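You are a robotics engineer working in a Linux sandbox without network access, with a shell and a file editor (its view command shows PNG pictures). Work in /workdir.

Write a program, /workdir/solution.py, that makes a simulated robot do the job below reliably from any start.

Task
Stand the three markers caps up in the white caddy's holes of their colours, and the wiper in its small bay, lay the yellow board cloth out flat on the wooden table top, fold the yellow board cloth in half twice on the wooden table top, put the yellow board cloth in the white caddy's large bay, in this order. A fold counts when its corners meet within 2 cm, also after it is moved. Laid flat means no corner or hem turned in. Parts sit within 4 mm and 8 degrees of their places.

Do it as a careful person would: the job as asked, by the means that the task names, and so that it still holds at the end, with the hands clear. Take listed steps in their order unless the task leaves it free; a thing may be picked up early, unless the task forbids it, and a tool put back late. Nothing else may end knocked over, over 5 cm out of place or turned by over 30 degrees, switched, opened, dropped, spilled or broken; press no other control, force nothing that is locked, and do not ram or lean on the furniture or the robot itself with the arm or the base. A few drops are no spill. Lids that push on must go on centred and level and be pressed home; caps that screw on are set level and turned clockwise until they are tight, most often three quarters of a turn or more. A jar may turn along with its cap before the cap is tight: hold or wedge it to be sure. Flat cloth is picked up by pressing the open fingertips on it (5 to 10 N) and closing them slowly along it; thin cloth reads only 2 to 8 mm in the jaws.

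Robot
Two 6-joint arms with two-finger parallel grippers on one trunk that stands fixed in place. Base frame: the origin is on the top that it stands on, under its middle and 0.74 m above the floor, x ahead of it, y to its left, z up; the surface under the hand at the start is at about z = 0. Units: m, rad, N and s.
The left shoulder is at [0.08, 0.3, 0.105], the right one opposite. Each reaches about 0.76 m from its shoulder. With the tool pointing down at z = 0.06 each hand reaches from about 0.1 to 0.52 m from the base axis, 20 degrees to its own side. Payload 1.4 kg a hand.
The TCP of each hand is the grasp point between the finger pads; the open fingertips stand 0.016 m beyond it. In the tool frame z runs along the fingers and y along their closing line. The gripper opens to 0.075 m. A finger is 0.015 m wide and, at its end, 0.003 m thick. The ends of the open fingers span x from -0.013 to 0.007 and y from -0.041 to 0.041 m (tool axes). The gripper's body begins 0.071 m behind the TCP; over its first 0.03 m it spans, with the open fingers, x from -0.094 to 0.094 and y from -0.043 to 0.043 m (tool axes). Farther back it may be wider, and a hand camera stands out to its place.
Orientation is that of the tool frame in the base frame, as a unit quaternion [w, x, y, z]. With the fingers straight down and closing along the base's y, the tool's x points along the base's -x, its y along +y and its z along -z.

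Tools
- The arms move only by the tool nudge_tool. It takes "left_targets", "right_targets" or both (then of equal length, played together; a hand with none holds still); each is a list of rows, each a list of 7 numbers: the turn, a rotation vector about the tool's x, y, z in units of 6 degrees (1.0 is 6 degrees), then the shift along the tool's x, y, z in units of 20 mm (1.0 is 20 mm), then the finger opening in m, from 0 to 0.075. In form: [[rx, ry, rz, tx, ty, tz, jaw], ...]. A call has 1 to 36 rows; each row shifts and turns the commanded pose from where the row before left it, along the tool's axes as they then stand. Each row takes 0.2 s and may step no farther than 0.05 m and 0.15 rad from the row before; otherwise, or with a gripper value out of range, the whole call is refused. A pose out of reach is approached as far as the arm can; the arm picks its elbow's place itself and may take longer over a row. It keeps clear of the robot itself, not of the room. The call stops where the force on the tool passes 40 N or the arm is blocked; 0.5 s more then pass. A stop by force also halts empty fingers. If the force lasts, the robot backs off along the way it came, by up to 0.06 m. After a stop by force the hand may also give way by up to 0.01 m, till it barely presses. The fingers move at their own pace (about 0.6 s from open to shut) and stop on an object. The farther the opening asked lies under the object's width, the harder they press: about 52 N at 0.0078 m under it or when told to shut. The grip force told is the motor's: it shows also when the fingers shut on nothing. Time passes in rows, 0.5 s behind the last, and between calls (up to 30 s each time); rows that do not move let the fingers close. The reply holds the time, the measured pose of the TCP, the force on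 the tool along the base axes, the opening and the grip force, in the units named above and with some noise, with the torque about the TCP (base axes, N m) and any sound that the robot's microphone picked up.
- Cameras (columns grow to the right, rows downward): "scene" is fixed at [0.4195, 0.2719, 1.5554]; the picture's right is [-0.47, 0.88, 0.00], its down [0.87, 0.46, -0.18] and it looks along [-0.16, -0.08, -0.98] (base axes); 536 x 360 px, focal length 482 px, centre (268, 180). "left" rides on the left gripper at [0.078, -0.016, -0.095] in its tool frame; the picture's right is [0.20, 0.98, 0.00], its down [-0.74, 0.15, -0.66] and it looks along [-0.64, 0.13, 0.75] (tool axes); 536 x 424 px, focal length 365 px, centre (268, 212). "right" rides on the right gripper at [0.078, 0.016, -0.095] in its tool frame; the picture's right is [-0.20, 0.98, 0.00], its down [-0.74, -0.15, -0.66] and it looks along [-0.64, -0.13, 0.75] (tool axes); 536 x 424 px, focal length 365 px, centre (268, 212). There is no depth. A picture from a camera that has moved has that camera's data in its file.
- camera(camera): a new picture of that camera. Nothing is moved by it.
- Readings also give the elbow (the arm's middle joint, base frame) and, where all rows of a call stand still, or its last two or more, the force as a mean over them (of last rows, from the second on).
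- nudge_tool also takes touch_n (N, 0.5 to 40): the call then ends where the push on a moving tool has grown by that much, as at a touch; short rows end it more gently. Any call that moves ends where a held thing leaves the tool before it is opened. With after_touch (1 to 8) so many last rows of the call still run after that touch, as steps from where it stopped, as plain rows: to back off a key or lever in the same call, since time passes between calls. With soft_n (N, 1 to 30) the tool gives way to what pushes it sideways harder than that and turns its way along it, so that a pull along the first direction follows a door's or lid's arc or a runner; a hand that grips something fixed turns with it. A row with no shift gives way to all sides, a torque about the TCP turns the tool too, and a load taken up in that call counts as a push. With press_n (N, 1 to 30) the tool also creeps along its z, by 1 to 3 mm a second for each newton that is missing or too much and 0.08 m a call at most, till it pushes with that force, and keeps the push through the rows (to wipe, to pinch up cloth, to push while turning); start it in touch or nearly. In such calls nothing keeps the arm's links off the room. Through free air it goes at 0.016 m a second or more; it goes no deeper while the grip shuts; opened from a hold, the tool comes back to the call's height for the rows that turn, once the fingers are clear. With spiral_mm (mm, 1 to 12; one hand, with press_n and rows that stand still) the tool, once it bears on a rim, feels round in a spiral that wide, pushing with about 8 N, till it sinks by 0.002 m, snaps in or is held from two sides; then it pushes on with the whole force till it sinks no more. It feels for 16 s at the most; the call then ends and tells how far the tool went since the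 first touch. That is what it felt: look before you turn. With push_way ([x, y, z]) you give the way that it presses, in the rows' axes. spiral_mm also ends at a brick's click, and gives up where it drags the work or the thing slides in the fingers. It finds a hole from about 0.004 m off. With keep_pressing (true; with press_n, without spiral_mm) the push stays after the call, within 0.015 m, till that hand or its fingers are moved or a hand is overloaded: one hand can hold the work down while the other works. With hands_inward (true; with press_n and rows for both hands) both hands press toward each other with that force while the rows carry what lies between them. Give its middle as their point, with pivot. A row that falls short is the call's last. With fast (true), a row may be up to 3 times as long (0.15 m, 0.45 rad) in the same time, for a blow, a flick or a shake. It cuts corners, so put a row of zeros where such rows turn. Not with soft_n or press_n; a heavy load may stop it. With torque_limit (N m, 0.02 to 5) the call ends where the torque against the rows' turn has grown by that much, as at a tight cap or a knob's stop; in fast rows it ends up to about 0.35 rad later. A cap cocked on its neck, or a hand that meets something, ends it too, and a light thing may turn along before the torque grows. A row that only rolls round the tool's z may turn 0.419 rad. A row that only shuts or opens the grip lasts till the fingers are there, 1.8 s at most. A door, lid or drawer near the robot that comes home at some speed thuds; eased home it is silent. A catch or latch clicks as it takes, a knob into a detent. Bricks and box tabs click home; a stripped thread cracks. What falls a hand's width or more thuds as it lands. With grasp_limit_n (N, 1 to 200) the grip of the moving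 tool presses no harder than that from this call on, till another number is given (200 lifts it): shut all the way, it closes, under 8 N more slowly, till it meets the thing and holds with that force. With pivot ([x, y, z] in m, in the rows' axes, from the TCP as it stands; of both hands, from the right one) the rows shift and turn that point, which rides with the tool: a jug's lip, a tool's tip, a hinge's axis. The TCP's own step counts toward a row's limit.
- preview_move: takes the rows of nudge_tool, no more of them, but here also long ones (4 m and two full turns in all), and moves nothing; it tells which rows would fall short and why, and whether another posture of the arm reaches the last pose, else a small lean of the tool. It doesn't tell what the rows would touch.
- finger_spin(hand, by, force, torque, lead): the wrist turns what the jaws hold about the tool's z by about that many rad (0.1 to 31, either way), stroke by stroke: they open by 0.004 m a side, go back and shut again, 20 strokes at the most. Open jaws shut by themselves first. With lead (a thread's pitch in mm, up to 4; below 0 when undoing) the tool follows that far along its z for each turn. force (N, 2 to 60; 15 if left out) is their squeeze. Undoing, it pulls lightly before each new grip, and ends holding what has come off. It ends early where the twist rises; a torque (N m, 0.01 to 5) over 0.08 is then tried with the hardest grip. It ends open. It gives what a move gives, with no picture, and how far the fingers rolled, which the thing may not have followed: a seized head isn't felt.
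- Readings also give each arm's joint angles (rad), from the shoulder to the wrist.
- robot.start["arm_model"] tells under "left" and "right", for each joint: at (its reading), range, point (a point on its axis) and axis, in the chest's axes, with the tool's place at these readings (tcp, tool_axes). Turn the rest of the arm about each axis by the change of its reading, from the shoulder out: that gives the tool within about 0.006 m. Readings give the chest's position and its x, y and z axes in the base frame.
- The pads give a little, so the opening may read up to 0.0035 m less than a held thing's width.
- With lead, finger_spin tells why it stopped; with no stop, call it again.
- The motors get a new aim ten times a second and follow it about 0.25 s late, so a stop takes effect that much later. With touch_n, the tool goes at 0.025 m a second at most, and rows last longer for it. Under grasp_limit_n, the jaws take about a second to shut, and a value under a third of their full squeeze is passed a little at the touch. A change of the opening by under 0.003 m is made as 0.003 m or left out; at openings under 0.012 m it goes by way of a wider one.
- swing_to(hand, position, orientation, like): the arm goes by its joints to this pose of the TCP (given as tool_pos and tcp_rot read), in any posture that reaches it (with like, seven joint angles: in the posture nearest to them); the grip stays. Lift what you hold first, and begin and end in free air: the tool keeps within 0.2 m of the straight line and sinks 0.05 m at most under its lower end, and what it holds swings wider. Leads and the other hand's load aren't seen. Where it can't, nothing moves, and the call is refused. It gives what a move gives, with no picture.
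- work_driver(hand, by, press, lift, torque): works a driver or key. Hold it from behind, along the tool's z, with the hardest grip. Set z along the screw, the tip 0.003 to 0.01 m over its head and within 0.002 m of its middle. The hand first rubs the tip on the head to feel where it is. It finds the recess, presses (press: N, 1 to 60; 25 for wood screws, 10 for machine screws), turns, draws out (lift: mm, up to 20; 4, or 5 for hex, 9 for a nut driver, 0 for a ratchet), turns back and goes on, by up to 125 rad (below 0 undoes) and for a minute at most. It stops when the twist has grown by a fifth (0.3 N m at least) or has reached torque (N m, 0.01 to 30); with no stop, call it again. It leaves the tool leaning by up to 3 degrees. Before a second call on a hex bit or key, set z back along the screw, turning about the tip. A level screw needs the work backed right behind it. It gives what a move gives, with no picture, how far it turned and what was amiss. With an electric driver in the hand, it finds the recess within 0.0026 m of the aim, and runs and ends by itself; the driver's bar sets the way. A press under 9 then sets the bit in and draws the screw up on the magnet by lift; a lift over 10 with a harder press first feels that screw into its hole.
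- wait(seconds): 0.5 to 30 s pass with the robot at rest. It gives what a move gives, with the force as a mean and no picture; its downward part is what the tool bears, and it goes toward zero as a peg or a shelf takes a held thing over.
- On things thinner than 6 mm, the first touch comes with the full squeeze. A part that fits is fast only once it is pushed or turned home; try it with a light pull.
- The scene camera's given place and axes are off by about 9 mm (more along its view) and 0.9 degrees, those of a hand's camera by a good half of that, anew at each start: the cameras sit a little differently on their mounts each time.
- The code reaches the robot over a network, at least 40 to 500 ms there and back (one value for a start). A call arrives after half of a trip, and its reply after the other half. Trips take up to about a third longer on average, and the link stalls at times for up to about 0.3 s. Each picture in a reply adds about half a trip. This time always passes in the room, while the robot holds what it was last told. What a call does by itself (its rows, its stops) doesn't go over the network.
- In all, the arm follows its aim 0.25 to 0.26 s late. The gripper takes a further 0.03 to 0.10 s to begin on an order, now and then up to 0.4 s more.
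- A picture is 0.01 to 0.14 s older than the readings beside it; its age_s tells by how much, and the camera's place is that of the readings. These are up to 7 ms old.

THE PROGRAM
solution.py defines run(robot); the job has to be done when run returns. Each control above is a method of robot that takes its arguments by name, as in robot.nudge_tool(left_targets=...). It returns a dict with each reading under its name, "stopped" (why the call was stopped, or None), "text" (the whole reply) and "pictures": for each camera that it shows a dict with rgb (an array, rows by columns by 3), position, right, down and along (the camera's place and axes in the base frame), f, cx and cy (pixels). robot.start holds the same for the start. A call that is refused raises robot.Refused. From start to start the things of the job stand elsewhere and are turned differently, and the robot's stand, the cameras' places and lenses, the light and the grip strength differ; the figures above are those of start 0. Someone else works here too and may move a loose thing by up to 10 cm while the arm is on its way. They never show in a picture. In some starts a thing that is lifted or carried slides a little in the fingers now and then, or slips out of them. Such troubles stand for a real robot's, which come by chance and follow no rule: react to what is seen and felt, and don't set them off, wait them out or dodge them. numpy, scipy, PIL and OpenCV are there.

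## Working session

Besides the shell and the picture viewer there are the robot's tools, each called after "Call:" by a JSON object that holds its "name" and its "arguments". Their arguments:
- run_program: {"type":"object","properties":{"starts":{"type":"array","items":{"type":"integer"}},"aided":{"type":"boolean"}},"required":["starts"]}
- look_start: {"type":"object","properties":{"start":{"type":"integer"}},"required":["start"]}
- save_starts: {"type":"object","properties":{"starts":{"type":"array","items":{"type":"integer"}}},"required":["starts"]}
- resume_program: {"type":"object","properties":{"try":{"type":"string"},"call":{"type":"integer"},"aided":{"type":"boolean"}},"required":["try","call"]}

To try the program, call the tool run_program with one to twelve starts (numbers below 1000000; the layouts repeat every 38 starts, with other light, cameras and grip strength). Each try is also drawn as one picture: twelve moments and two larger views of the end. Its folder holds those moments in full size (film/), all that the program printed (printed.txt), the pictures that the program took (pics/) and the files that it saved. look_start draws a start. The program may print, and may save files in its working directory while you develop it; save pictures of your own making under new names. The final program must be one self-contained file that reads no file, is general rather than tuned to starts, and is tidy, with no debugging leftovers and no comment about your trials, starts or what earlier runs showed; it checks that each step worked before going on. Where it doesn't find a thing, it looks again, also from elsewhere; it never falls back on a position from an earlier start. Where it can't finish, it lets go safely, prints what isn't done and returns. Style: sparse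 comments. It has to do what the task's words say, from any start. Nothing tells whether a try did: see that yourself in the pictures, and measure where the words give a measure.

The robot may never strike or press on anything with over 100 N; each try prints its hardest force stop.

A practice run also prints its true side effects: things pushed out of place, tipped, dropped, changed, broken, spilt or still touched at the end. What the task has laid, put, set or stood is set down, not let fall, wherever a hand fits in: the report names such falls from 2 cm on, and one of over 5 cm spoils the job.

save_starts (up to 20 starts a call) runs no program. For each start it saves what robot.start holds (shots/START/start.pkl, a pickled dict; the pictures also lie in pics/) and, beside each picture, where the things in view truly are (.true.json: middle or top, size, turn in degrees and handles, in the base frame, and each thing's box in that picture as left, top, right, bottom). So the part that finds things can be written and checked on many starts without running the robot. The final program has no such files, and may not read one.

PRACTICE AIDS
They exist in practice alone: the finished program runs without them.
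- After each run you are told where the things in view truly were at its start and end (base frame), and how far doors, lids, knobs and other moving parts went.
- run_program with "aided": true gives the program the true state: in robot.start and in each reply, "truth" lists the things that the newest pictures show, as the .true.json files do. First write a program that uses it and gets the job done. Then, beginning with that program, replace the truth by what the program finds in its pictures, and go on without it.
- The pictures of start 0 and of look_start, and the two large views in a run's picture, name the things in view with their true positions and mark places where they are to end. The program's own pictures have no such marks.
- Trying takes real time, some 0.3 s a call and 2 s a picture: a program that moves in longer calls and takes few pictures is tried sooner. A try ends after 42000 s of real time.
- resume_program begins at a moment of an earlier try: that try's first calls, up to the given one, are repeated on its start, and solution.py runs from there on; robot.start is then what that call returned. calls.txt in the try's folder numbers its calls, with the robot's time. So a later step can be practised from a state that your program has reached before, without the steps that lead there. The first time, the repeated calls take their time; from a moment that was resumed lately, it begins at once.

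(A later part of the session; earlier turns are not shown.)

```bash
cd /workdir; cat dev/src/i_hands*
```

```text
FINGER_END = np.array([0.003, 0, TIP])
UPRIGHT = STILL = np.zeros(3)
WRIST_TURN = rad(102)
SHOVEL_DEPTH, HEM_INSET, HEM_LEAN = 0.024, 0.012, rad(17)
BACKED = frame([0, 0, -0.03], np.eye(3))


def tips_of(arm):
    return apply(arm.pose, FINGER_END)


def tilt_of(arm):
    """The turn that takes an upright hand to this one the shortest way."""
    fingers = arm.pose[:3, 2]
    return unit(np.cross(-UP, fingers)) * np.arccos(np.clip(-fingers[2], -1, 1))


def yaw_of(arm):
    return bearing(-rot(-tilt_of(arm)) @ arm.pose[:3, 0])


def toward(way, angle):
    """The tilt that swings the fingertips this way."""
    return np.cross(way, UP) * angle


def with_tips_at(point, axes):
    return frame(point - axes @ FINGER_END, axes)


def blade(point, way, jaw):
    """The pose that has the lower fingertip at the point, lying nearly flat and pointing this way."""
    axes = rot(toward(way, rad(68))) @ pointing(UP, bearing(way) + np.pi / 2)[:3, :3]
    return with_tips_at(point + axes[:, 1] * np.sign(axes[2, 1]) * jaw / 2, axes)


def downward(poses):
    """The way down in the axes of hands that are posed alike."""
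    return unit(sum(-pose[2, :3] for pose in poses)).tolist()


def holds_cloth(arm):
    return arm.jaw == 0 and arm.width > 0.00015 and arm.squeeze > 4


def hanging_tip(view, line):
    """Where the lowest point of the hanging cloth is seen, as far off as this upright line, and how wide the cloth looks
    just above it; or None. Cloth seen at a glancing angle is as pale as wood, so only what is above the horizon counts."""
    camera = view.camera
    way, rays = at_height(line - camera.position, 0), camera.rays(np.dstack(np.indices(view.clear.shape)[::-1]))
    points = camera.position + rays * (way @ way / np.maximum(rays @ way, 1e-6))[..., None]
    aside = (points - line) @ np.cross(UP, unit(way))
    zone = (view.clear > 0.5) & (np.abs(aside) < 0.13) & (points[..., 2] > camera.position[2] - 0.004)
    labels, count = ndimage.label(zone & (view.likeness("yellowish") > 0.5))
    cloth = (labels > 0) & (np.bincount(labels[view.likeness("yellow") > 0.5], minlength=count + 1)[labels] >= 30)
    if not cloth.any():
        return None
    points, aside = points[cloth], aside[cloth]
    lowest = points[:, 2].argmin()
    band = (np.abs(points[:, 2] - points[lowest, 2] - 0.018) < 0.002) & (np.abs(aside - aside[lowest]) < 0.04)
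    return points[lowest], np.ptp(aside[band]) if band.any() else 0.0


def edge_on(sights):
    """The yaw along which a flap looks narrowest, from ways that it was seen along and its widths."""
    yaws = rad(np.arange(0, 180, 5))
    shapes = np.abs(np.sin(yaws[:, None] - [bearing(way) for _, way, _ in sights])) + 0.15
    return yaws[np.argmax(shapes @ [width for *_, width in sights] / np.linalg.norm(shapes, axis=1))]


class Grasp:
    """Where to take the cloth: across a point of its outline, closing along the way inward. One fingertip comes down
    on the table, a gap before the outline, the other one so deep on the cloth. With no yaw given it may close askew."""

    def __init__(self, point, inward, depth=0.016, gap=0.009, tilt=rad(2.8), yaw=None, lean=0.0, corner=None):
        self.point, self.inward, self.yaw, self.lean, self.corner = point, inward, yaw, lean, corner
        self.depth, self.gap, self.tilt = depth, gap, tilt

    @property
    def jaw(self):
        return self.depth + self.gap

    def point_in(self, outline):
        return outline.edge(self.point, self.inward)

    def poses(self, arm):
        out, is_free = unit(self.point - arm.base), self.yaw is None
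        wanted = bearing(out) if is_free else self.yaw
        options = (product((0, 15, -15, 30, -30, 45, -45), (0, 5, -5, 10, -10, 15, 20, 25, -15, -20), (0, 180)) if is_free
                   else product((0, 10, -10, 20, -20), range(0, 25, 4), [0]))
        for turn, lean, flip in rad(sorted(options, key=lambda option: np.abs(option) @ [1.5, 1.2, 0.1])):
            inward = rot(turn * UP) @ self.inward
            yaw = wanted + wrap(bearing(inward) + np.pi / 2 - wanted, np.pi) + flip
            axes = rot(toward(inward, self.tilt)) @ pointing(UP, yaw, self.lean + lean)[:3, :3]
            yield with_tips_at(self.point - inward * self.gap + axes[:, 1] * np.sign(axes[:, 1] @ inward) * self.jaw / 2, axes)


class HemGrasp(Grasp):
    """A grasp on a hem, so near its corner that no flap is left to turn in."""

    def __init__(self, corner, along, inward):
        super().__init__(corner + HEM_INSET * along, inward, gap=0.007, tilt=rad(3.5), yaw=bearing(along), lean=HEM_LEAN, corner=corner)

    def point_in(self, outline):
        along = heading(self.yaw)
        end = outline.tip(-along - self.inward)
        if end is not None and end.is_square and distance(end.apex, self.corner) < 0.02:
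            self.corner = end.apex
        hem = outline.edge(self.corner + (HEM_INSET + 0.012) * along, self.inward)
        return None if hem is None else hem - 0.012 * along


def first_in_reach(arm, poses, margin):
    """The first of these grasps that the hand can hover over, press down in and lift."""
    for pose in poses:
        joints = arm.solve(pose @ BACKED, margin=margin)
        if joints is not None and all(arm.solve(shifted(pose, z * UP), joints, margin) is not None for z in (-0.003, 0.014)):
            return pose
    raise Setback(f"the {arm.side} hand cannot reach the cloth")


class Hands:
    """Looks at, pinches and carries cloth."""

    def __init__(self, bench):
        self.bench, self.body = bench, bench.body
        self.left, self.right = bench.left, bench.right

    def postures(self, arm, rows):
        """Joint readings for rows of fingertip position, yaw and tilt, leaning outward by as little more as it takes."""
        route, lean = [arm.joints], 0.0
        for row in rows:
            out, axes = unit(at_height(row, 0) - arm.base), rot(row[4:]) @ pointing(UP, row[3])[:3, :3]
            for lean in np.arange(max(lean - rad(7.5), 0), rad(116), rad(2.5)):
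                joints = arm.solve(with_tips_at(row[:3], rot(toward(out, lean)) @ axes), route[-1], 0.06)
                if joints is not None and joints @ ELBOW > 0.42:
                    break
            else:
                raise Setback(f"the {arm.side} hand cannot reach {np.round(row[:3], 2)}")
            route.append(joints)
        return route

    def carry(self, routes, speed=0.15):
        """Moves the fingertips in straight lines through each arm's list of (point, yaw, tilt)."""
        stops = {arm: np.array([np.hstack(stop) for stop in [(tips_of(arm), yaw_of(arm), tilt_of(arm))] + route])
                 for arm, route in routes.items()}
        counts = np.max([np.linalg.norm(np.diff(rows[:, :3], axis=0), axis=1) for rows in stops.values()], 0) // 0.03 + 1
        joints = {}
        for arm, rows in stops.items():
            out = np.array([bearing(row[:3] - arm.base) for row in rows])
            rows[:, 3] = out + wrap(rows[:, 3] - out)
            rows[1:, 3] = np.clip(rows[:, 3], out - WRIST_TURN, out + WRIST_TURN)[1:]
            joints[arm] = self.postures(arm, np.concatenate([np.linspace(a, b, int(count) + 1)[1:]
                                                             for a, b, count in zip(rows, rows[1:], counts)]))
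        holding, done = [arm for arm in routes if holds_cloth(arm)], 0
        for _ in range(3):
            stopped = self.body.follow({arm: route[min(done + 1, len(route) - 1):] for arm, route in joints.items()}, speed)
            if not all(map(holds_cloth, holding)):
                raise Setback("the cloth slipped out")
            if not stopped:
                return
            done = int(np.argmin(sum(np.linalg.norm(np.subtract(route, arm.joints), axis=1) for arm, route in joints.items())))
        raise Setback(stopped)

    def shift(self, arms, step):
        self.carry({arm: [(tips_of(arm) + step, yaw_of(arm), tilt_of(arm))] for arm in arms})

    def let_go(self, arms, jaw=0.04, aside=STILL):
        """Opens the jaws and lifts the hands. Moving aside meanwhile gives a hem room to spring flat."""
        self.body.grip({arm: 0.013 if aside.any() else jaw for arm in arms})
        for arm in arms:
            arm.jaw = jaw
        if aside.any():
            self.shift(arms, aside)
        self.shift(arms, 0.05 * UP + aside)

    def touch(self, places, z):
        """Lays the shut fingertips on each arm's point. They come in an arc, going the given way, to push over what stands up."""
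        for arm in places:
            arm.jaw = 0.004
        for arc in ([(0.03, 0.04)], [(0.024, 0.026), (0.012, 0.012), (0, 0), (0, -0.001)]):
            self.carry({arm: [(at_height(point - way * back, z + height), yaw_of(arm), tilt_of(arm)) for back, height in arc]
                        for arm, (point, way) in places.items()}, 0.1)

    def pat(self, places, z):
        self.touch(places, z - 0.004)
        self.shift(places, 0.035 * UP)

    def stroke(self, routes):
        """Slides the fingertips through each arm's steps, pressing lightly, and lifts them."""
        counts = np.max([np.linalg.norm(route, axis=1) for route in routes.values()], 0) // 0.011 + 1
        paths = {arm: np.cumsum([STILL] * 3 + [step / count for step, count in zip(route, counts) for _ in range(int(count))], 0)
                 for arm, route in routes.items()}
        self.body.play({arm: [shifted(arm.read_pose, step) for step in path] for arm, path in paths.items()},
                       press_n=2, push_way=downward(arm.pose for arm in routes))
        self.lift(routes)

    def pin(self, arm, point):
        """Holds the cloth down under the open fingertips."""
        arm.jaw = 0.05
        self.body.travel({arm: arm.within_reach(pointing(point + 0.06 * UP, bearing(point - arm.base)), margin=0.1)})
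        self.carry({arm: [(at_height(point, 0.003), yaw_of(arm), tilt_of(arm))]}, 0.08)
        self.body.grip({arm: arm.jaw}, 4, press_n=2, push_way=downward([arm.pose]))

    def lift(self, arms):
        self.body.play({arm: [shifted(arm.read_pose, height * UP) for height in (0.015, 0.03, 0.05)] for arm in arms})

    def sight(self, arm, corner, way, out, z):
        """Where a corner that points this way and outward truly is, as far as the hand's camera shows it."""
        outline = Outline([self.look(arm)], z)
        hem, tip = outline.edge(corner - 0.024 * out, -way, 0.045), outline.tip(way + out)
        if hem is not None:
            corner = corner + way * ((hem - corner) @ way)
        if tip is not None and distance(tip.tip, corner) < 0.025:
            corner = corner + out * ((tip.tip - corner) @ out + 0.002)
        return corner

    def scoop(self, grasps, tries=3):
        """Takes the cloth; a hand that has closed on nothing tries again, a little deeper."""
        missed = grasps
        for _ in range(tries):
            poses = self.hover(missed)
            self.pinch(missed, poses)
            missed = {arm: grasp for arm, grasp in grasps.items() if not holds_cloth(arm)}
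            if not missed:
                return
            for grasp in missed.values():
                grasp.depth += 0.002
        raise Setback("the fingers closed on nothing")

    def pluck(self, arm, point):
        """Pinches up the top layer of the cloth at this point."""
        for turn, half in ((90, 0.018), (90, 0.022), (110, 0.022), (70, 0.026)):
            grasp = Grasp(point, heading(bearing(point - arm.base) + rad(turn)), half, half, 0.0)
            pose, arm.jaw = first_in_reach(arm, grasp.poses(arm), 0.04), grasp.jaw
            self.body.travel({arm: pose @ BACKED})
            self.pinch({arm: grasp}, {arm: pose})
            if holds_cloth(arm):
                return
        raise Setback("the fingers closed on nothing")

    def hover(self, grasps):
        """Brings the open hands over their grasps and looks where the outline is. Returns the poses to press in."""
        for arm, grasp in grasps.items():
            arm.jaw = grasp.jaw
        self.body.travel({arm: first_in_reach(arm, grasp.poses(arm), 0.04) @ BACKED for arm, grasp in grasps.items()})
        poses = {}
        for arm, grasp in grasps.items():
            grasp.point = grasp.point_in(Outline([self.look(arm)]))
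            if grasp.point is None:
                raise Setback("the cloth has moved")
            axes = arm.pose[:3, :3]
            poses[arm] = first_in_reach(arm, sorted(grasp.poses(arm), key=lambda pose: distance(pose[:3, :3], axes)), 0.0)
        return poses

    def pinch(self, grasps, poses):
        """Presses the open fingertips down, closes them and lifts them a little."""
        body = self.body
        body.glide({arm: [shifted(pose, 0.01 * UP), shifted(pose, -0.003 * UP)] for arm, pose in poses.items()}, 0.07)
        press = dict(press_n=6, push_way=downward(poses.values()))
        body.grip({arm: arm.jaw for arm in poses}, 2, **press)
        for arm, grasp in grasps.items():
            grasp.point = at_height(tips_of(arm), 0) + grasp.inward * ((grasp.point - tips_of(arm)) @ grasp.inward)
        for rows in (1, 2, 2, 2):
            if not body.grip({arm: 0.0 for arm in poses}, rows, **press):
                break
        # Pressing leaves the aim far under the table top; a call of its own brings it back.
        lift = ((0.012, 0), (0.024, 0.002), (0.034, 0.007))
        body.play({arm: [shifted(arm.read_pose, height * UP + slack * grasp.inward) for height, slack in lift]
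                   for arm, grasp in grasps.items()})

    def shovel(self, arm, quad, plies, inset, onward, pinning=None):
        """Takes folded cloth by its left side without dragging a layer: one finger slides in under the near fold, at the
        corner, and swings round along that side. Then a pinning hand leaves, and this one turns upright, going so far
        onward. Returns its grasp."""
        body, across, inward, arm.jaw = self.body, quad.inward[0], quad.inward[3], 0.024 + 0.006 * plies
        body.travel({arm: arm.within_reach(pointing(quad.on_side(3, -0.03) + 0.05 * UP, bearing(inward) + np.pi / 2))})
        outline = Outline([self.look(arm)], 0.002 + 0.001 * plies)
        side, fold = outline.edge(quad.on_side(3, -0.03), inward), outline.edge(quad.on_side(0, 0.025), across)
        if side is None or fold is None:
            raise Setback("the cloth has moved")
        corner = fold + inward * ((side - fold) @ inward)
        held = side + quad.along[3] * (inset - (side - quad.corners[3]) @ quad.along[3])
        for way in (rot(slant * UP) @ inward for slant in rad([45, 38, 31, 24])):
            start, under = (blade(corner + 0.0075 * np.cross(way, UP) + way * reach, way, arm.jaw) for reach in (-0.013, 0.035))
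            if all(arm.solve(pose, margin=0.05) is not None for pose in (start, shifted(start, 0.03 * UP), under)):
                break
        for slant in rad([0, 4, 8, 12, 16]):
            end = blade(held + SHOVEL_DEPTH * inward, rot(slant * UP) @ inward, arm.jaw)
            if arm.solve(end) is not None:
                break
        try:
            body.go(arm, shifted(start, 0.03 * UP))
            body.go(arm, shifted(start, 0.002 * UP), speed=0.05)
            press = dict(press_n=2, push_way=downward([start]))
            body.grip({arm: arm.jaw}, 2, **press)
            body.go(arm, under, end, speed=0.026, **press)
            body.play({arm: [shifted(arm.read_pose, -0.0012 * k * UP) for k in range(1, 5)]}, [0.75, 0.5, 0.25, 0])
            body.grip({arm: 0.0})
            if not holds_cloth(arm) or arm.width < 0.001 + 0.0004 * plies:
                body.grip({arm: 0.02})
                body.go(arm, shifted(arm.pose, -0.045 * inward), speed=0.08)
                raise Setback("the finger did not get under the cloth")
            miss = tips_of(arm) - held
            return Grasp(held + quad.along[3] * (miss @ quad.along[3]), inward, miss @ inward, corner=quad.corners[3])
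        finally:
            if pinning:
                self.lift([pinning])
                self.shift([pinning], 0.09 * inward + 0.03 * UP)
            self.carry({arm: [(at_height(tips_of(arm) + share * onward * inward, z), yaw_of(arm), tilt)
                              for share, z, tilt in ((0.2, 0.035, 0.7 * tilt_of(arm)), (1, 0.042, UPRIGHT))]}, 0.13)

    def catch(self, arm, top):
        """Takes the lowest corner of the cloth that hangs from this point, with the jaws along its faces."""
        tip, out, sights, jammed = top - 0.35 * UP, bearing(top - arm.base), {}, np.inf
        arm.jaw = JAW_OPEN
        for count, turn in enumerate(rad([-25, 10, 45, 10] * 4)):
            self.body.travel({arm: arm.within_reach(pointing(tip - 0.125 * heading(out + turn) + 0.025 * UP, out + turn, rad(75)))})
            view = self.look(arm)
            eye, seen, miss = view.camera.position, hanging_tip(view, tip), np.inf
            if seen is None or seen[0][2] < eye[2]:
                tip = tip + 0.07 * UP if seen is None else seen[0] - 0.04 * UP
            else:
                sights[turn] = (eye, unit(seen[0] - eye), seen[1])
                tip, miss = crossing([sight[:2] for sight in sights.values()]) if len(sights) > 1 else (seen[0], np.inf)
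            tip = np.clip(tip, top - [0.08, 0.08, 0.42], top + [0.08, 0.08, -0.2])
            if len(sights) == 3 and miss < 0.006 + 0.0006 * count:
                jammed, sights = self.close_on(arm, tip, edge_on(sights.values()), jammed), {}
                if holds_cloth(arm):
                    return
        raise Setback("the hanging corner was not caught")

    def close_on(self, arm, tip, best, jammed):
        """Shuts the jaws on the hanging tip, along a yaw near the best one, which it returns. The hand comes from below,
        so that it pushes nothing aside, and lets go unless it holds the tip flat."""
        options = product(bearing(tip - arm.base) + rad(np.arange(-55, 61, 5)), rad([116, 110, 104, 98, 90]))
        for yaw, lean in sorted(options, key=lambda way: abs(wrap(way[0] - best, np.pi)) - 2 * way[1] + (abs(way[0] - jammed) < 0.6)):
            axes = pointing(UP, yaw, lean)[:3, :3]
            grasp = frame(tip - axes @ [0.003, 0, 0], axes)
            back = shifted(grasp, -0.1 * heading(yaw) - 0.015 * UP)
            postures = (arm.solve(pose, margin=0.06) for pose in (grasp, back))
            if apply(back, HAND_POINTS)[:, 2].min() > 0.065 and all(
                    joints is not None and self.body.gap(self.left.joints, joints) > ARM_GAP for joints in postures):
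                self.body.travel({arm: back})
                self.body.go(arm, grasp, speed=0.08)
                self.body.play({arm: [arm.read_pose] * 4}, [0.75, 0.5, 0.25, 0])
                if not holds_cloth(arm) or arm.width > 0.0045:
                    self.body.grip({arm: JAW_OPEN})
                    self.body.go(arm, back)
                return yaw
        raise Setback("the hanging corner is out of reach")

    def look(self, arm=None):
        view = self.bench.look(arm)
        for other in (self.left, self.right):
            if other is not arm:
                view.hide(other.skeleton(other.joints), 0.055)
        return view

    def viewpoint(self, arm, point):
        """Joint readings that have the point in the upper half of the picture, clear of the fingers."""
        out, near = bearing(point - arm.base), 0.215 - distance(point[:2], arm.base[:2])
        yaw = out - np.sign(arm.base[1]) * rad(75) * (near > 0)
        for lean in rad(np.arange(0, 60, 3)):
            pose = pointing(0.125 * UP, yaw, lean)
            eye = pose @ arm.mount
            ray = eye[:3, :3] @ [0, -0.28, 1]
            pose = shifted(pose, at_height(point - eye[:3, 3] + ray * eye[2, 3] / ray[2], 0) + max(near, 0) * heading(out))
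            joints = arm.solve(self.body.over_posts(pose), margin=0.04)
            if joints is not None:
                return joints
        raise Setback(f"the {arm.side} hand cannot look at {np.round(point, 2)}")

    def peer(self, arm, point, inward):
        """A slanting view of the point, from outside and close by, right between the open fingers."""
        ray, out, wanted = unit(FINGER_END - arm.mount[:3, 3]), unit(at_height(point, 0) - arm.base), unit(inward - 1.7 * UP)
        options = [(rot(toward(out, lean)) @ pointing(UP, bearing(inward) + turn, pitch)[:3, :3], lean)
                   for turn, lean, pitch in rad(list(product(range(-72, 73, 8), range(0, 49, 8), range(-24, 25, 6))))]
        for axes, _ in sorted(options, key=lambda option: distance(option[0] @ ray, wanted) + 0.15 * option[1])[:250]:
            way, lowest = axes @ ray, ((HAND_POINTS - FINGER_END) @ axes[2]).min()
            joints = arm.solve(with_tips_at(point + way * (0.043 - point[2] - lowest) / way[2], axes), margin=0.06)
            if joints is not None:
                arm.jaw = JAW_OPEN
                self.body.travel({arm: joints})
                return self.look(arm)
        raise Setback(f"the {arm.side} hand cannot look at {np.round(point, 2)}")

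    def look_at(self, points):
        """A view of each arm's point."""
        postures = {arm: self.viewpoint(arm, point) for arm, point in points.items()}
        if len(points) > 1 and self.body.gap(postures[self.left], postures[self.right]) < ARM_GAP:
            return [view for arm in points for view in self.look_at({arm: points[arm]})]
        for arm in points:
            arm.jaw = JAW_OPEN
        self.body.travel(postures)
        return [self.look(arm) for arm in points]

    def look_around(self, points, divide=0.08):
        """Views of all the points, each by the arm on its side of the divide."""
        queues = {self.left: [p for p in points if p[1] > divide], self.right: [p for p in points if p[1] <= divide]}
        views = []
        while any(queues.values()):
            views += self.look_at({arm: queue.pop(0) for arm, queue in queues.items() if queue})
        return views

    def measure(self, points, z=0.002, divide=0.08):
        """The cloth's whole outline. The looks begin at these points."""
        views, visited = self.look_around(points, divide), list(points)
        if not views or Outline(views).share < 0.07:
            self.look()
            self.bench.views = self.bench.views[:1]
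            visited.append(self.bench.search("cloth", cloth_middle, ["yellow"]))
            views += self.look_around(visited[-1:], divide)
        for _ in range(5):
            outline = Outline(views, z)
            blind = outline.points[outline.ranges > 0.4]
            novelty = np.linalg.norm(blind[:, None] - visited, axis=2).min(1)
            if len(blind) < 12 or novelty.max() < 0.05:
                break
            visited.append(blind[np.argsort(novelty)[len(blind) * 3 // 4]])
            views += self.look_around(visited[-1:], divide)
        outline = Outline(views, z)
        if outline.share < 0.07:
            raise Setback("the cloth has moved")
        return outline

    def find_tip(self, arm, way, near):
        """The corner of the cloth that reaches farthest this way."""
        views = []
        for _ in range(5):
            views += self.look_at({arm: near})
            outline = Outline(views)
            corner = outline.tip(way)
            if corner is not None and distance(corner.tip, near) < 0.05:
                return corner
            near = outline.points[np.argmax(outline.points @ way)] if outline.found else near - 0.08 * way
        raise Setback("no corner was found")
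```

```bash
cd /workdir; cat dev/src/j_cloth*
```

```text
AHEAD, LEFT = heading(0), heading(np.pi / 2)
CORNERS_APART, PASSES = 0.015, 220


def square_at(middle, depth=CLOTH_SIDE, width=CLOTH_SIDE):
    return [middle + AHEAD * x * depth / 2 + LEFT * y * width / 2 for x, y in ((-1, 1), (-1, -1), (1, -1), (1, 1))]


class Cloth:
    """Spreads, folds and stows the cloth."""

    def __init__(self, bench):
        self.bench, self.body, self.hands = bench, bench.body, Hands(bench)
        self.left, self.right = bench.left, bench.right
        self.spot, self.table_edge, self.looks, self.shares = None, None, [], []
        self.folds, self.is_smooth, self.smoothings, self.slides, self.setbacks = 0, False, 0, 0, 0
        self.sides = cycle(rad([0, -50, 40]))

    def find_spot(self):
        """Picks the free place, before both arms and at the table's far edge, where the cloth is to lie."""
        views = self.hands.look_at({self.left: np.array([0.42, 0.2, 0]), self.right: np.array([0.3, -0.06, 0])})
        bare, ranges = top_view(views, ["wood", "yellow"], 0.0)
        blocked = cv2.morphologyEx(np.uint8((bare < 0.5) & (ranges < 2)), cv2.MORPH_OPEN, np.ones((5, 5), np.uint8)) > 0
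        beyond = np.where(blocked & (TABLE.x > 0.35), TABLE.x, 0.5).min(1)
        self.table_edge = float(np.median(beyond[np.abs(TABLE.y[:, 0] - 0.15) < 0.1]))
        x = self.table_edge - 0.017 - CLOTH_SIDE / 2
        clutter = TABLE.y[blocked & (np.abs(TABLE.x - x) < CLOTH_SIDE / 2) & (TABLE.y < 0.02)]
        self.spot = np.array([x, max(0.1, clutter.max(initial=-1) + 0.012 + CLOTH_SIDE / 2), 0])

    def lay(self, span, turning, aside=0.0, draw=0.025):
        """Lets the cloth hang from both hands and draws it over the table's edge onto its spot; from higher up, it comes nearer."""
        hands, left, right, (x, y, _) = self.hands, self.left, self.right, self.spot + aside * LEFT
        start, line = (tips_of(left) + tips_of(right)) / 2, bearing(tips_of(left) - tips_of(right))
        yaws = {arm: yaw_of(arm) + (np.pi / 2 - line) * (arm in turning) for arm in (left, right)}
        out, near = self.table_edge + 0.055, x - CLOTH_SIDE / 2 + 0.004
        span = max(span, 0.175)
        lean = HEM_LEAN + 3.5 * max(0.205 - span, 0)

        def abreast(*middles):
            return {arm: [(middle + sign * LEFT * span / 2, yaws[arm], toward(-sign * LEFT, lean)) for middle in middles]
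                    for arm, sign in ((left, 1), (right, -1))}

        halfway = heading((line + np.pi / 2) / 2) * span / 2
        lifts = {arm: [(at_height(start + sign * halfway, 0.16), yaw_of(arm), toward(-sign * unit(halfway), lean))]
                 for arm, sign in ((left, 1), (right, -1))}
        hands.carry({arm: lifts[arm] + route for arm, route in abreast((0.42, y, 0.34)).items()}, 0.2)
        if max(left.width, right.width) < 0.00115:
            raise Setback("the cloth is held too weakly to hang beyond the table")
        hands.carry(abreast((out, y, 0.34)), 0.2)
        hands.carry(abreast((out, y, 0.17), (near + max(0.055 - draw, 0), y, draw), (near, y, 0.012)), 0.2)
        hands.let_go([left, right], 0.034, -0.005 * AHEAD)

    def hindrance(self, points):
        """How far each point is from where the left hand can easily take cloth: in reach, off the caddy's walls and the markers."""
        reach, local = np.linalg.norm(points - self.left.base, axis=1), apply(inverse(self.bench.caddy), points)[:, :2]
        room = np.maximum(BAY_HALF - np.abs(local - LARGE_BAY[:2]).max(1), (np.abs(local) - CADDY_HALF).max(1))
        flaws = [0.17 - reach, reach - 0.42, points[:, 0] - self.table_edge + 0.03, 5 * (0.045 - room)]
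        flaws += [0.17 - np.linalg.norm(points[:, :2] - post[:2], axis=1) for post in self.body.posts]
        return np.maximum(flaws, 0).sum(0)

    def take_hold(self, outline, quad):
        """Takes loose cloth by its outline, on another side each time, and folded cloth by its top layer."""
        if self.folds or distance(outline.points.mean(0), self.bay()) < 0.12:
            depths = cv2.distanceTransform(outline.mask, cv2.DIST_L2, 3) * TABLE.step
            points = np.stack([TABLE.x, TABLE.y, 0 * TABLE.x], 2)[depths > 0.7 * min(depths.max(), 0.04)]
            offsets = np.linalg.norm(points - quad.on_side(1, 0.047) - 0.03 * quad.inward[1], axis=1)
            self.hands.pluck(self.left, at_height(points[np.argmin(offsets + 2 * self.hindrance(points))], 0.008))
        else:
            points = outline.points
            best = int(np.argmax(points @ heading(next(self.sides))))
            steps = np.abs(wrap(np.arange(len(points)) - best - 40 * (outline.share > 0.45), len(points)))
            index = int(np.argmin(steps * TABLE.step + 10 * self.hindrance(points)))
            self.hands.scoop({self.left: Grasp(points[index], outline.inward(index), 0.028, tilt=rad(3.5))})

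    def unfurl(self, outline, quad):
        """Hung from any point, the cloth ends in a corner; hung from both of them, in a corner next to that one."""
        hands, left, right, (x, y, _) = self.hands, self.left, self.right, self.spot
        self.body.park(right)
        try:
            self.take_hold(outline, quad)
        finally:
            self.folds, self.shares = 0, []
        top = self.spot + [0.025, 0, 0.6]
        hands.carry({left: [(at_height(tips_of(left), 0.25), yaw_of(left), UPRIGHT), (top, bearing(top - left.base), UPRIGHT)]}, 0.22)
        hands.catch(right, tips_of(left))
        reach, out = heading(rad(80)) * min(distance(tips_of(left), tips_of(right)) - 0.03, 0.3) / 2, self.table_edge + 0.07
        for middles in ([(x + 0.1, y + 0.07, 0.34), (out, y + 0.06, 0.32)], [(out, y + 0.06, 0.16), (x - 0.11, y + 0.08, 0.03)]):
            hands.carry({left: [(middle + reach, 0.0, UPRIGHT) for middle in middles],
                         right: [(middle - reach, rad(80), toward(heading(1.2), rad(25))) for middle in middles]}, 0.2)
        hands.let_go([left])
        third = hands.find_tip(left, np.cross(unit(reach), UP), np.array([x + 0.08, y + 0.04, 0]))
        hem = max(third.edges, key=lambda edge: edge @ (tips_of(right) - third.tip))
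        hands.scoop({left: Grasp(third.tip + 0.04 * hem, unit(third.inward - hem * (third.inward @ hem)))})
        self.lay(min(distance(tips_of(left), tips_of(right)) + 0.01, CLOTH_SIDE - 0.07), [left], 0.015, 0.09)

    def hem_grasps(self, quad, side):
        """Both hands on the near or the far hem."""
        return {arm: HemGrasp(quad.corners[side + (sign < 0)], sign * quad.along[side], quad.inward[side])
                for arm, sign in ((self.left, 1 - side), (self.right, side - 1))}

    def spread(self, outline, quad):
        """Lays the cloth anew from its better hem or, if it is bunched or that doesn't help, from scratch."""
        flaws = {side: abs(quad.lengths[side] - CLOTH_SIDE) + quad.dents[side] + 0.025 * (side == 0) for side in (0, 2)}
        sides = [side for side in sorted(flaws, key=flaws.get) if flaws[side] < 0.08
                 and all(0.168 < grasp.point[0] < self.table_edge - 0.012 for grasp in self.hem_grasps(quad, side).values())]
        needed, self.is_smooth = min(self.shares[-1] + 0.03, 0.9) if self.shares else 0.52, False
        if sides and not self.folds and quad.share > needed and self.setbacks < 3 and len(self.shares) < 8:
            side = sides[self.setbacks % len(sides)]
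            self.hands.scoop(self.hem_grasps(quad, side), tries=2)
            span = max(distance(tips_of(self.left), tips_of(self.right)), min(quad.lengths[side], CLOTH_SIDE) - 2 * HEM_INSET)
            self.lay(span, [self.left, self.right])
            self.shares.append(quad.share)
        else:
            self.unfurl(outline, quad)

    def stretch(self, corners, way, z, pulls=None):
        """Pats down the corners of a hem, pulls it along if asked, and strokes it out to them.
        Each arm has a corner and the way out to it."""
        self.hands.pat({arm: (corner - 0.011 * (out + way), unit(out + way)) for arm, (corner, out) in corners.items()}, z)
        self.hands.touch({arm: (corner - 0.06 * out - 0.014 * way, way) for arm, (corner, out) in corners.items()}, z)
        self.hands.stroke({arm: [pulls[arm] if pulls else STILL, 0.058 * out] for arm, (_, out) in corners.items()})

    def smooth(self, quad):
        """Pulls the open cloth square onto its spot and smooths its near hem."""
        grasps, skew = self.hem_grasps(quad, 0), bearing(quad.inward[0] - quad.inward[2])
        self.is_smooth, self.smoothings = True, self.smoothings + 1
        self.left.jaw = self.right.jaw = 0.004
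        self.body.travel({arm: first_in_reach(arm, grasp.poses(arm), 0.04) @ BACKED for arm, grasp in grasps.items()})
        points = np.array([grasp.point for grasp in grasps.values()])
        pulls = self.spot + (points - quad.corners.mean(0)) @ rot(skew * UP) - points
        pulls[:, 0] = np.maximum(pulls[:, 0] - max(pulls[:, 0].max(), 0), np.minimum(0.184 - points[:, 0], 0))
        pulls[:, 1] = np.clip(pulls[:, 1].mean(), -0.015, 0.015)
        self.stretch({self.left: (quad.corners[0], -quad.along[0]), self.right: (quad.corners[1], quad.along[0])},
                     -quad.inward[0], 0.002, dict(zip(grasps, pulls)))

    def fold_over(self, quad, side, grasps, z, peak, overhang):
        """Lays this side on the opposite one. The hem comes to lie beyond the fingertips, which stop short by that.
        Returns the way that it went and, for each arm, the corner and the way out to it."""
        hands, way, along = self.hands, unit(quad.inward[side] - quad.inward[side - 2]), -quad.along[side - 2]
        insets = {arm: (grasp.point - grasp.corner) @ quad.along[side] for arm, grasp in grasps.items()}
        outs = {arm: along if arm is self.right else -along for arm in grasps}
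        corners = {arm: quad.corners[side - 1 - (arm is self.right)] for arm in grasps}
        yaws = {arm: yaw_of(arm) for arm in grasps}

        def swing(*places):
            ends = {arm: corners[arm] + along * insets[arm] - way * overhang[0] - outs[arm] * overhang[1] for arm in grasps}
            hands.carry({arm: [(grasp.point + (ends[arm] - grasp.point) * share + min(height, peak) * UP, yaws[arm],
                                toward(-outs[arm], grasp.lean)) for share, height in places] for arm, grasp in grasps.items()}, 0.13)

        swing((0.26, 0.072), (0.5, 0.1), (0.72, 0.078))
        for places in ([(0.95, 0.033), (1.0, 0.011)], [(1.0, 0.011)]):
            corners = {arm: hands.sight(arm, corners[arm], way, outs[arm], z) for arm in grasps}
            swing(*places)
        hands.let_go(list(grasps), aside=0.012 * way)
        return {arm: (corners[arm], outs[arm]) for arm in grasps}, way

    def fold_once(self, quad):
        """Lays the near half on the far half. A missed grasp rucks the hem, which then has to be smoothed anew."""
        grasps, self.is_smooth = self.hem_grasps(quad, 0), False
        self.hands.scoop(grasps, tries=1)
        corners, way = self.fold_over(quad, 0, grasps, 0.002, 0.08, (0.015, 0))
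        self.folds, self.smoothings, self.looks = 1, 0, list(quad.corners[2:] - 0.08 * AHEAD)
        self.stretch(corners, way, 0.004)

    def fold_again(self, strip):
        """Lays the left half on the right half."""
        self.hands.pin(self.right, strip.corners.mean(0) - 0.01 * LEFT)
        grasp = self.hands.shovel(self.left, strip, 2, 0.065, 0.03, self.right)
        self.body.park(self.right)
        self.fold_over(strip, 3, {self.left: grasp}, 0.004, 0.045, (grasp.depth - 0.005, 0.007))
        self.folds, self.slides, self.is_smooth, self.looks = 2, 0, False, [strip.corners[2] - 0.07 * AHEAD + 0.04 * LEFT]

    def flatten(self, packet):
        """Pats down the open corner of the folded cloth."""
        self.is_smooth, self.looks, self.left.jaw = True, [packet.corners[2] - 0.07 * AHEAD + 0.04 * LEFT], 0.004
        self.body.park(self.right)
        self.body.travel({self.left: self.left.within_reach(pointing(packet.corners.mean(0) + 0.07 * UP, 0.0))})
        inward = packet.inward[1] + packet.inward[2]
        self.hands.pat({self.left: (packet.corners[2] + 0.011 * inward, -unit(inward))}, 0.008)

    def stow(self, packet):
        """Draws the folded cloth by its spine over the rim and into the bay."""
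        hands, arm = self.hands, self.left
        self.body.park(self.right)
        self.bench.caddy_in(self.bench.look_over(arm, apply(self.bench.caddy, LARGE_BAY), back=0.13))
        bay, across = self.bay() - 0.011 * AHEAD, self.bench.caddy[:3, 1]
        hands.shovel(arm, packet, 4, packet.lengths[3] / 2, -0.04)
        way = across * np.sign(across[1])
        yaw = yaw_of(arm) + wrap(bearing(way) - bearing(-packet.inward[3]))
        hands.carry({arm: [(bay + way * s + z * UP, yaw, UPRIGHT) for s, z in ((-0.25, 0.04), (-0.13, 0.06), (-0.03, 0.06))]})
        hands.carry({arm: [(bay + way * s + z * UP, yaw, UPRIGHT) for s, z in ((0.016, 0.04), (0.034, 0.018))]}, 0.08)
        hands.let_go([arm], 0.03)
        self.looks = [bay]

    def slide(self, middle):
        """Draws the folded cloth to the middle of the bay under one fingertip, which shifts no layer."""
        arm, step = self.left, self.bay() + 0.007 * (LEFT - AHEAD) - middle
        self.slides, self.looks, arm.jaw = self.slides + 1, [self.bay()], 0.004
        self.body.travel({arm: arm.within_reach(pointing(middle + 0.075 * UP, bearing(middle - arm.base)), margin=0.1)})
        self.hands.touch({arm: (middle, STILL)}, 0.012)
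        self.hands.stroke({arm: [step + 0.006 * unit(step)]})

    def bay(self):
        return at_height(apply(self.bench.caddy, LARGE_BAY), 0)

    def room_in_bay(self, points):
        return BAY_HALF - np.abs(apply(inverse(self.bench.caddy), points) - LARGE_BAY)[..., :2].max()

    def corners_meet(self, arm, quad, corner, turns=(0,)):
        """Whether close looks, from these sides, show the layers' corners together."""
        point, inward = at_height(quad.corners[corner], 0.006), unit(quad.inward[corner] + quad.inward[corner - 1])
        views = (self.hands.peer(arm, point, rot(rad(turn) * UP) @ inward) for turn in turns)
        return all(corner_spread(view, point, inward, 0.0035 * self.folds) < CORNERS_APART for view in views)

    def set_down(self):
        """Draws whatever is still held onto the table, by one hand, and takes the hands off it."""
        other, arm = sorted((self.right, self.left), key=lambda arm: (holds_cloth(arm), arm.jaw == 0))
        x, y, z = tips_of(arm)
        if arm.jaw == 0 and z > (0.03 if y < 0.45 else 0.07):
            over, end = (min(x, self.spot[0]), self.spot[1], z), self.spot + [-0.11, 0, 0.04]
            with suppress(Setback):
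                self.body.grip({other: 0.03})
                self.body.park(other)
            try:
                self.hands.carry({arm: [(point, yaw_of(arm), UPRIGHT) for point in (over, end)]})
            except Setback:
                with suppress(Setback):
                    self.body.travel({arm: arm.within_reach(pointing(end + TIP * UP, bearing(end - arm.base)))}, 0.15)
        with suppress(Setback):
            self.hands.let_go([arm, other])

    def put_away(self):
        self.find_spot()
        for _ in range(PASSES):
            try:
                if self.advance():
                    return
                self.setbacks = 0
            except Setback:
                self.setbacks += 1
                self.set_down()
        raise Failed("the cloth could not be folded and put away")

    def advance(self):
        """Measures the cloth and takes the step that its shape calls for. A bad fold is undone. True once the job is done."""
        looks, self.looks = self.looks, square_at(self.spot - 0.03 * AHEAD, 0.23, 0.26)
        outline = self.hands.measure(looks, (0.002, 0.004, 0.008)[self.folds], -0.1 if self.folds else 0.08)
        quad, middle, folds = outline.quad(AHEAD), outline.points.mean(0), self.folds * (self.setbacks < 3)
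        is_stowed = folds == 2 and outline.share > 0.18 and self.room_in_bay(outline.points) > -0.008
        is_in_sight = is_stowed and (self.room_in_bay(quad.corners[2]) > 0.012 or self.slides >= 2)
        if is_in_sight and self.corners_meet(self.left, quad, 2, (-12, 12)):
            return True
        if folds == 2 and not is_in_sight and self.room_in_bay(middle) > 0.045 and self.slides < 3:
            self.slide(middle)
        elif folds == 2 and middle[1] < 0.23 and self.is_packet(quad):
            self.stow(quad)
        elif folds == 2 and middle[1] < 0.23 and not self.is_smooth and quad.measures(CLOTH_SIDE / 2, CLOTH_SIDE / 2, 0.03, 0.03):
            self.flatten(quad)
        elif folds and self.is_strip(quad):
            self.fold_again(quad)
        elif (self.is_smooth or not self.setbacks) and self.is_flat(quad) and self.is_handy(quad):
            self.fold_once(quad)
        elif not self.is_smooth and self.is_open(quad) and self.is_handy(quad):
            self.smooth(quad)
        else:
            self.spread(outline, quad)
        return False

    def is_packet(self, quad):
        return quad.measures(CLOTH_SIDE / 2, CLOTH_SIDE / 2, 0.025, 0.022) and self.corners_meet(self.right, quad, 2)

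    def is_strip(self, quad):
        """A hem that is shorter than the fold is rucked or has a corner turned in."""
        return (quad.measures(CLOTH_SIDE / 2, CLOTH_SIDE, 0.018, 0.022) and quad.lengths[2] > quad.lengths[0] - 0.011
                and self.corners_meet(self.left, quad, 3) and self.corners_meet(self.right, quad, 2))

    def is_open(self, quad):
        return quad.measures(CLOTH_SIDE, CLOTH_SIDE, 0.045, 0.03) and quad.share > 0.92

    def is_flat(self, quad):
        """The demands ease a little once the cloth has been smoothed several times in vain."""
        ease = min(1 + 0.08 * max(self.smoothings - 3, 0), 1.5)
        return (quad.measures(CLOTH_SIDE - 0.003, CLOTH_SIDE - 0.003, 0.012 * ease, 0.011 * ease) and quad.share > 0.92
                and quad.blunts.max() < 0.0105 * ease and quad.skews.max() < rad(3.5) * ease)

    def is_handy(self, quad):
        xs = quad.corners[:, 0]
        return np.abs(quad.corners - square_at(self.spot)).max() < 0.065 and xs.min() > 0.166 and xs.max() < self.table_edge + 0.012
```

```bash
cd /workdir; diff -r dev/src_088 dev/src; cat dev/t105.py; cat dev/exp_s11.py; ls runs | tail -30
```

```text
diff -r dev/src_088/i_hands.py dev/src/i_hands.py
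6c6
< SHOVEL_DEPTH = 0.024
---
> SHOVEL_DEPTH, HEM_INSET, HEM_LEAN = 0.024, 0.012, rad(17)
77,78c77,78
<     def __init__(self, point, inward, depth=0.016, gap=0.009, tilt=rad(2.8), yaw=None, lean=0.0):
<         self.point, self.inward, self.yaw, self.lean = point, inward, yaw, lean
---
>     def __init__(self, point, inward, depth=0.016, gap=0.009, tilt=rad(2.8), yaw=None, lean=0.0, corner=None):
>         self.point, self.inward, self.yaw, self.lean, self.corner = point, inward, yaw, lean, corner
84a85,87
>     def point_in(self, outline):
>         return outline.edge(self.point, self.inward)
> 
96a100,114
> class HemGrasp(Grasp):
>     """A grasp on a hem, so near its corner that no flap is left to turn in."""
> 
>     def __init__(self, corner, along, inward):
>         super().__init__(corner + HEM_INSET * along, inward, gap=0.007, tilt=rad(3.5), yaw=bearing(along), lean=HEM_LEAN, corner=corner)
> 
>     def point_in(self, outline):
>         along = heading(self.yaw)
>         end = outline.tip(-along - self.inward)
>         if end is not None and end.is_square and distance(end.apex, self.corner) < 0.02:
>             self.corner = end.apex
>         hem = outline.edge(self.corner + (HEM_INSET + 0.012) * along, self.inward)
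>         return None if hem is None else hem - 0.012 * along
> 
> 
202c220
<     def scoop(self, grasps, tries=4):
---
>     def scoop(self, grasps, tries=3):
233c251
<             grasp.point = Outline([self.look(arm)]).edge(grasp.point, grasp.inward)
---
>             grasp.point = grasp.point_in(Outline([self.look(arm)]))
288c306,307
<             return Grasp(held + quad.along[3] * ((tips_of(arm) - held) @ quad.along[3]), inward, (tips_of(arm) - held) @ inward)
---
>             miss = tips_of(arm) - held
>             return Grasp(held + quad.along[3] * (miss @ quad.along[3]), inward, miss @ inward, corner=quad.corners[3])
diff -r dev/src_088/j_cloth.py dev/src/j_cloth.py
4d3
< HEM_INSET, HEM_LEAN = 0.045, rad(17)
38c37
<         out, near = self.table_edge + 0.055, x - CLOTH_SIDE / 2 + 0.018
---
>         out, near = self.table_edge + 0.055, x - CLOTH_SIDE / 2 + 0.004
54c53
<         hands.let_go([left, right], 0.034, -0.008 * AHEAD)
---
>         hands.let_go([left, right], 0.034, -0.005 * AHEAD)
100,101c99,100
<         """Both hands on the near or the far hem, away from its corners so that these stay flat."""
<         return {arm: Grasp(quad.on_side(side, sign * HEM_INSET), quad.inward[side], yaw=bearing(sign * quad.along[side]), lean=HEM_LEAN)
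---
>         """Both hands on the near or the far hem."""
>         return {arm: HemGrasp(quad.corners[side + (sign < 0)], sign * quad.along[side], quad.inward[side])
106c105
<         flaws = {side: abs(quad.lengths[side] - CLOTH_SIDE) + quad.dents[side] + 0.01 * (side == 0) for side in (0, 2)}
---
>         flaws = {side: abs(quad.lengths[side] - CLOTH_SIDE) + quad.dents[side] + 0.025 * (side == 0) for side in (0, 2)}
110c109
<         if sides and not self.folds and quad.share > needed and self.setbacks < 3 and len(self.shares) < 6:
---
>         if sides and not self.folds and quad.share > needed and self.setbacks < 3 and len(self.shares) < 8:
112c111
<             self.hands.scoop(self.hem_grasps(quad, side))
---
>             self.hands.scoop(self.hem_grasps(quad, side), tries=2)
134c133
<         pulls[:, 0] = np.maximum(pulls[:, 0] - max(pulls[:, 0].max(), 0), np.minimum(0.178 - points[:, 0], 0))
---
>         pulls[:, 0] = np.maximum(pulls[:, 0] - max(pulls[:, 0].max(), 0), np.minimum(0.184 - points[:, 0], 0))
143,144c142,143
<         insets = {arm: (grasp.point - quad.corners[side + (arm is self.right)]) @ quad.along[side] for arm, grasp in grasps.items()}
<         outs = {arm: -along * np.sign(inset) for arm, inset in insets.items()}
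---
>         insets = {arm: (grasp.point - grasp.corner) @ quad.along[side] for arm, grasp in grasps.items()}
>         outs = {arm: along if arm is self.right else -along for arm in grasps}
173c172
<         self.fold_over(strip, 3, {self.left: grasp}, 0.004, 0.045, (grasp.depth - 0.005, 0.003))
---
>         self.fold_over(strip, 3, {self.left: grasp}, 0.004, 0.045, (grasp.depth - 0.005, 0.007))
264c263
<         elif self.is_smooth and self.is_flat(quad) and self.is_handy(quad):
---
>         elif (self.is_smooth or not self.setbacks) and self.is_flat(quad) and self.is_handy(quad):
import re,sys,glob,numpy as np
from collections import Counter,defaultdict
why=defaultdict(Counter); tot=defaultdict(Counter)
for f in sorted(sum((glob.glob(f'/workdir/runs/{b}_start*/log.txt') for b in sys.argv[1:]),[])):
    s=''; v=''; kind=''
    for l in open(f):
        if l.startswith('VARIANT'): v=l.split()[1]
        if l.startswith('=='):
            kind=l.split()[1]; a={'unfurl':'U','lay':'L','smooth':'s','fold_once':'F','fold_again':'G','set_down':'!','stow':'W','slide':'>','flatten':'f'}.get(kind,''); s+=a; tot[v][a]+=1
        if l.startswith('  !!'): why[v][kind+':'+re.sub(r'\[.*','',l[5:].strip())]+=1
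        if l.startswith('  quad'): s+=' %d'%round(float(l.split()[1])*100)
        if l.startswith('DONE'): s+='[DONE]'
        if l.startswith('SCOOP') and kind in('spread','fold_once'):
            d=eval(l[6:])
            if d['kind']!='unfurl' and d['gap']<10:
                k=d['arm']+('f' if d['io']<0 else 'n'); tot[v][k]+=1; tot[v][k+'miss']+=not d['held']; tot[v][k+'thin']+=d['held'] and d['w']<1.15
    print(f[14:26],v,s)
for v in why:
    print(v,dict(sorted(tot[v].items())))
    for k,n in why[v].most_common(12): print('    ',n,k)
PEEK = False; BEGAN = time.time(); CAP = 84 * 60
try: VAR = variant()
except Exception: VAR = dict(inset=12)
HEM_INSET = VAR['inset'] / 1000
spy(Cloth, 'fold_over', None, lambda s, r, quad, side, *a: (s.bench.look(s.left), T(s.bench, 'LANDED%d' % side)))
spy(HemGrasp, 'point_in', None, lambda g, p, o: log('  POINT', mm(g.point), p is not None and mm(p - g.point)))
_advance = Cloth.advance
def advance(self):
    age = time.time() - BEGAN
    if age > CAP - 300 and LAST[0] not in ('fold_once', 'fold_again', 'flatten', 'stow', 'slide') or age > CAP + 240: raise Failed('time')
    if not _advance(self): return False
    C = corners(self.bench); say('DONE', COUNT['call'], int(age / 60), C is not None and mm(max(distance(a, b) for a, b in combinations(C, 2)))); print(OUT[-1])
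    if age > CAP - 900: return True
    self.setbacks = 3; self.looks = [self.bay()]
    return _advance(self)
Cloth.advance = advance
run = guarded(run)
088_start148
088_start149
088_start150
088_start151
088_start152
088_start153
092_start154
092_start155
092_start156
092_start157
092_start158
092_start159
092_start160
092_start161
092_start162
092_start163
092_start164
092_start165
093_start166
093_start167
093_start168
093_start169
093_start170
093_start171
093_start172
093_start173
093_start174
093_start175
093_start176
093_start177
```

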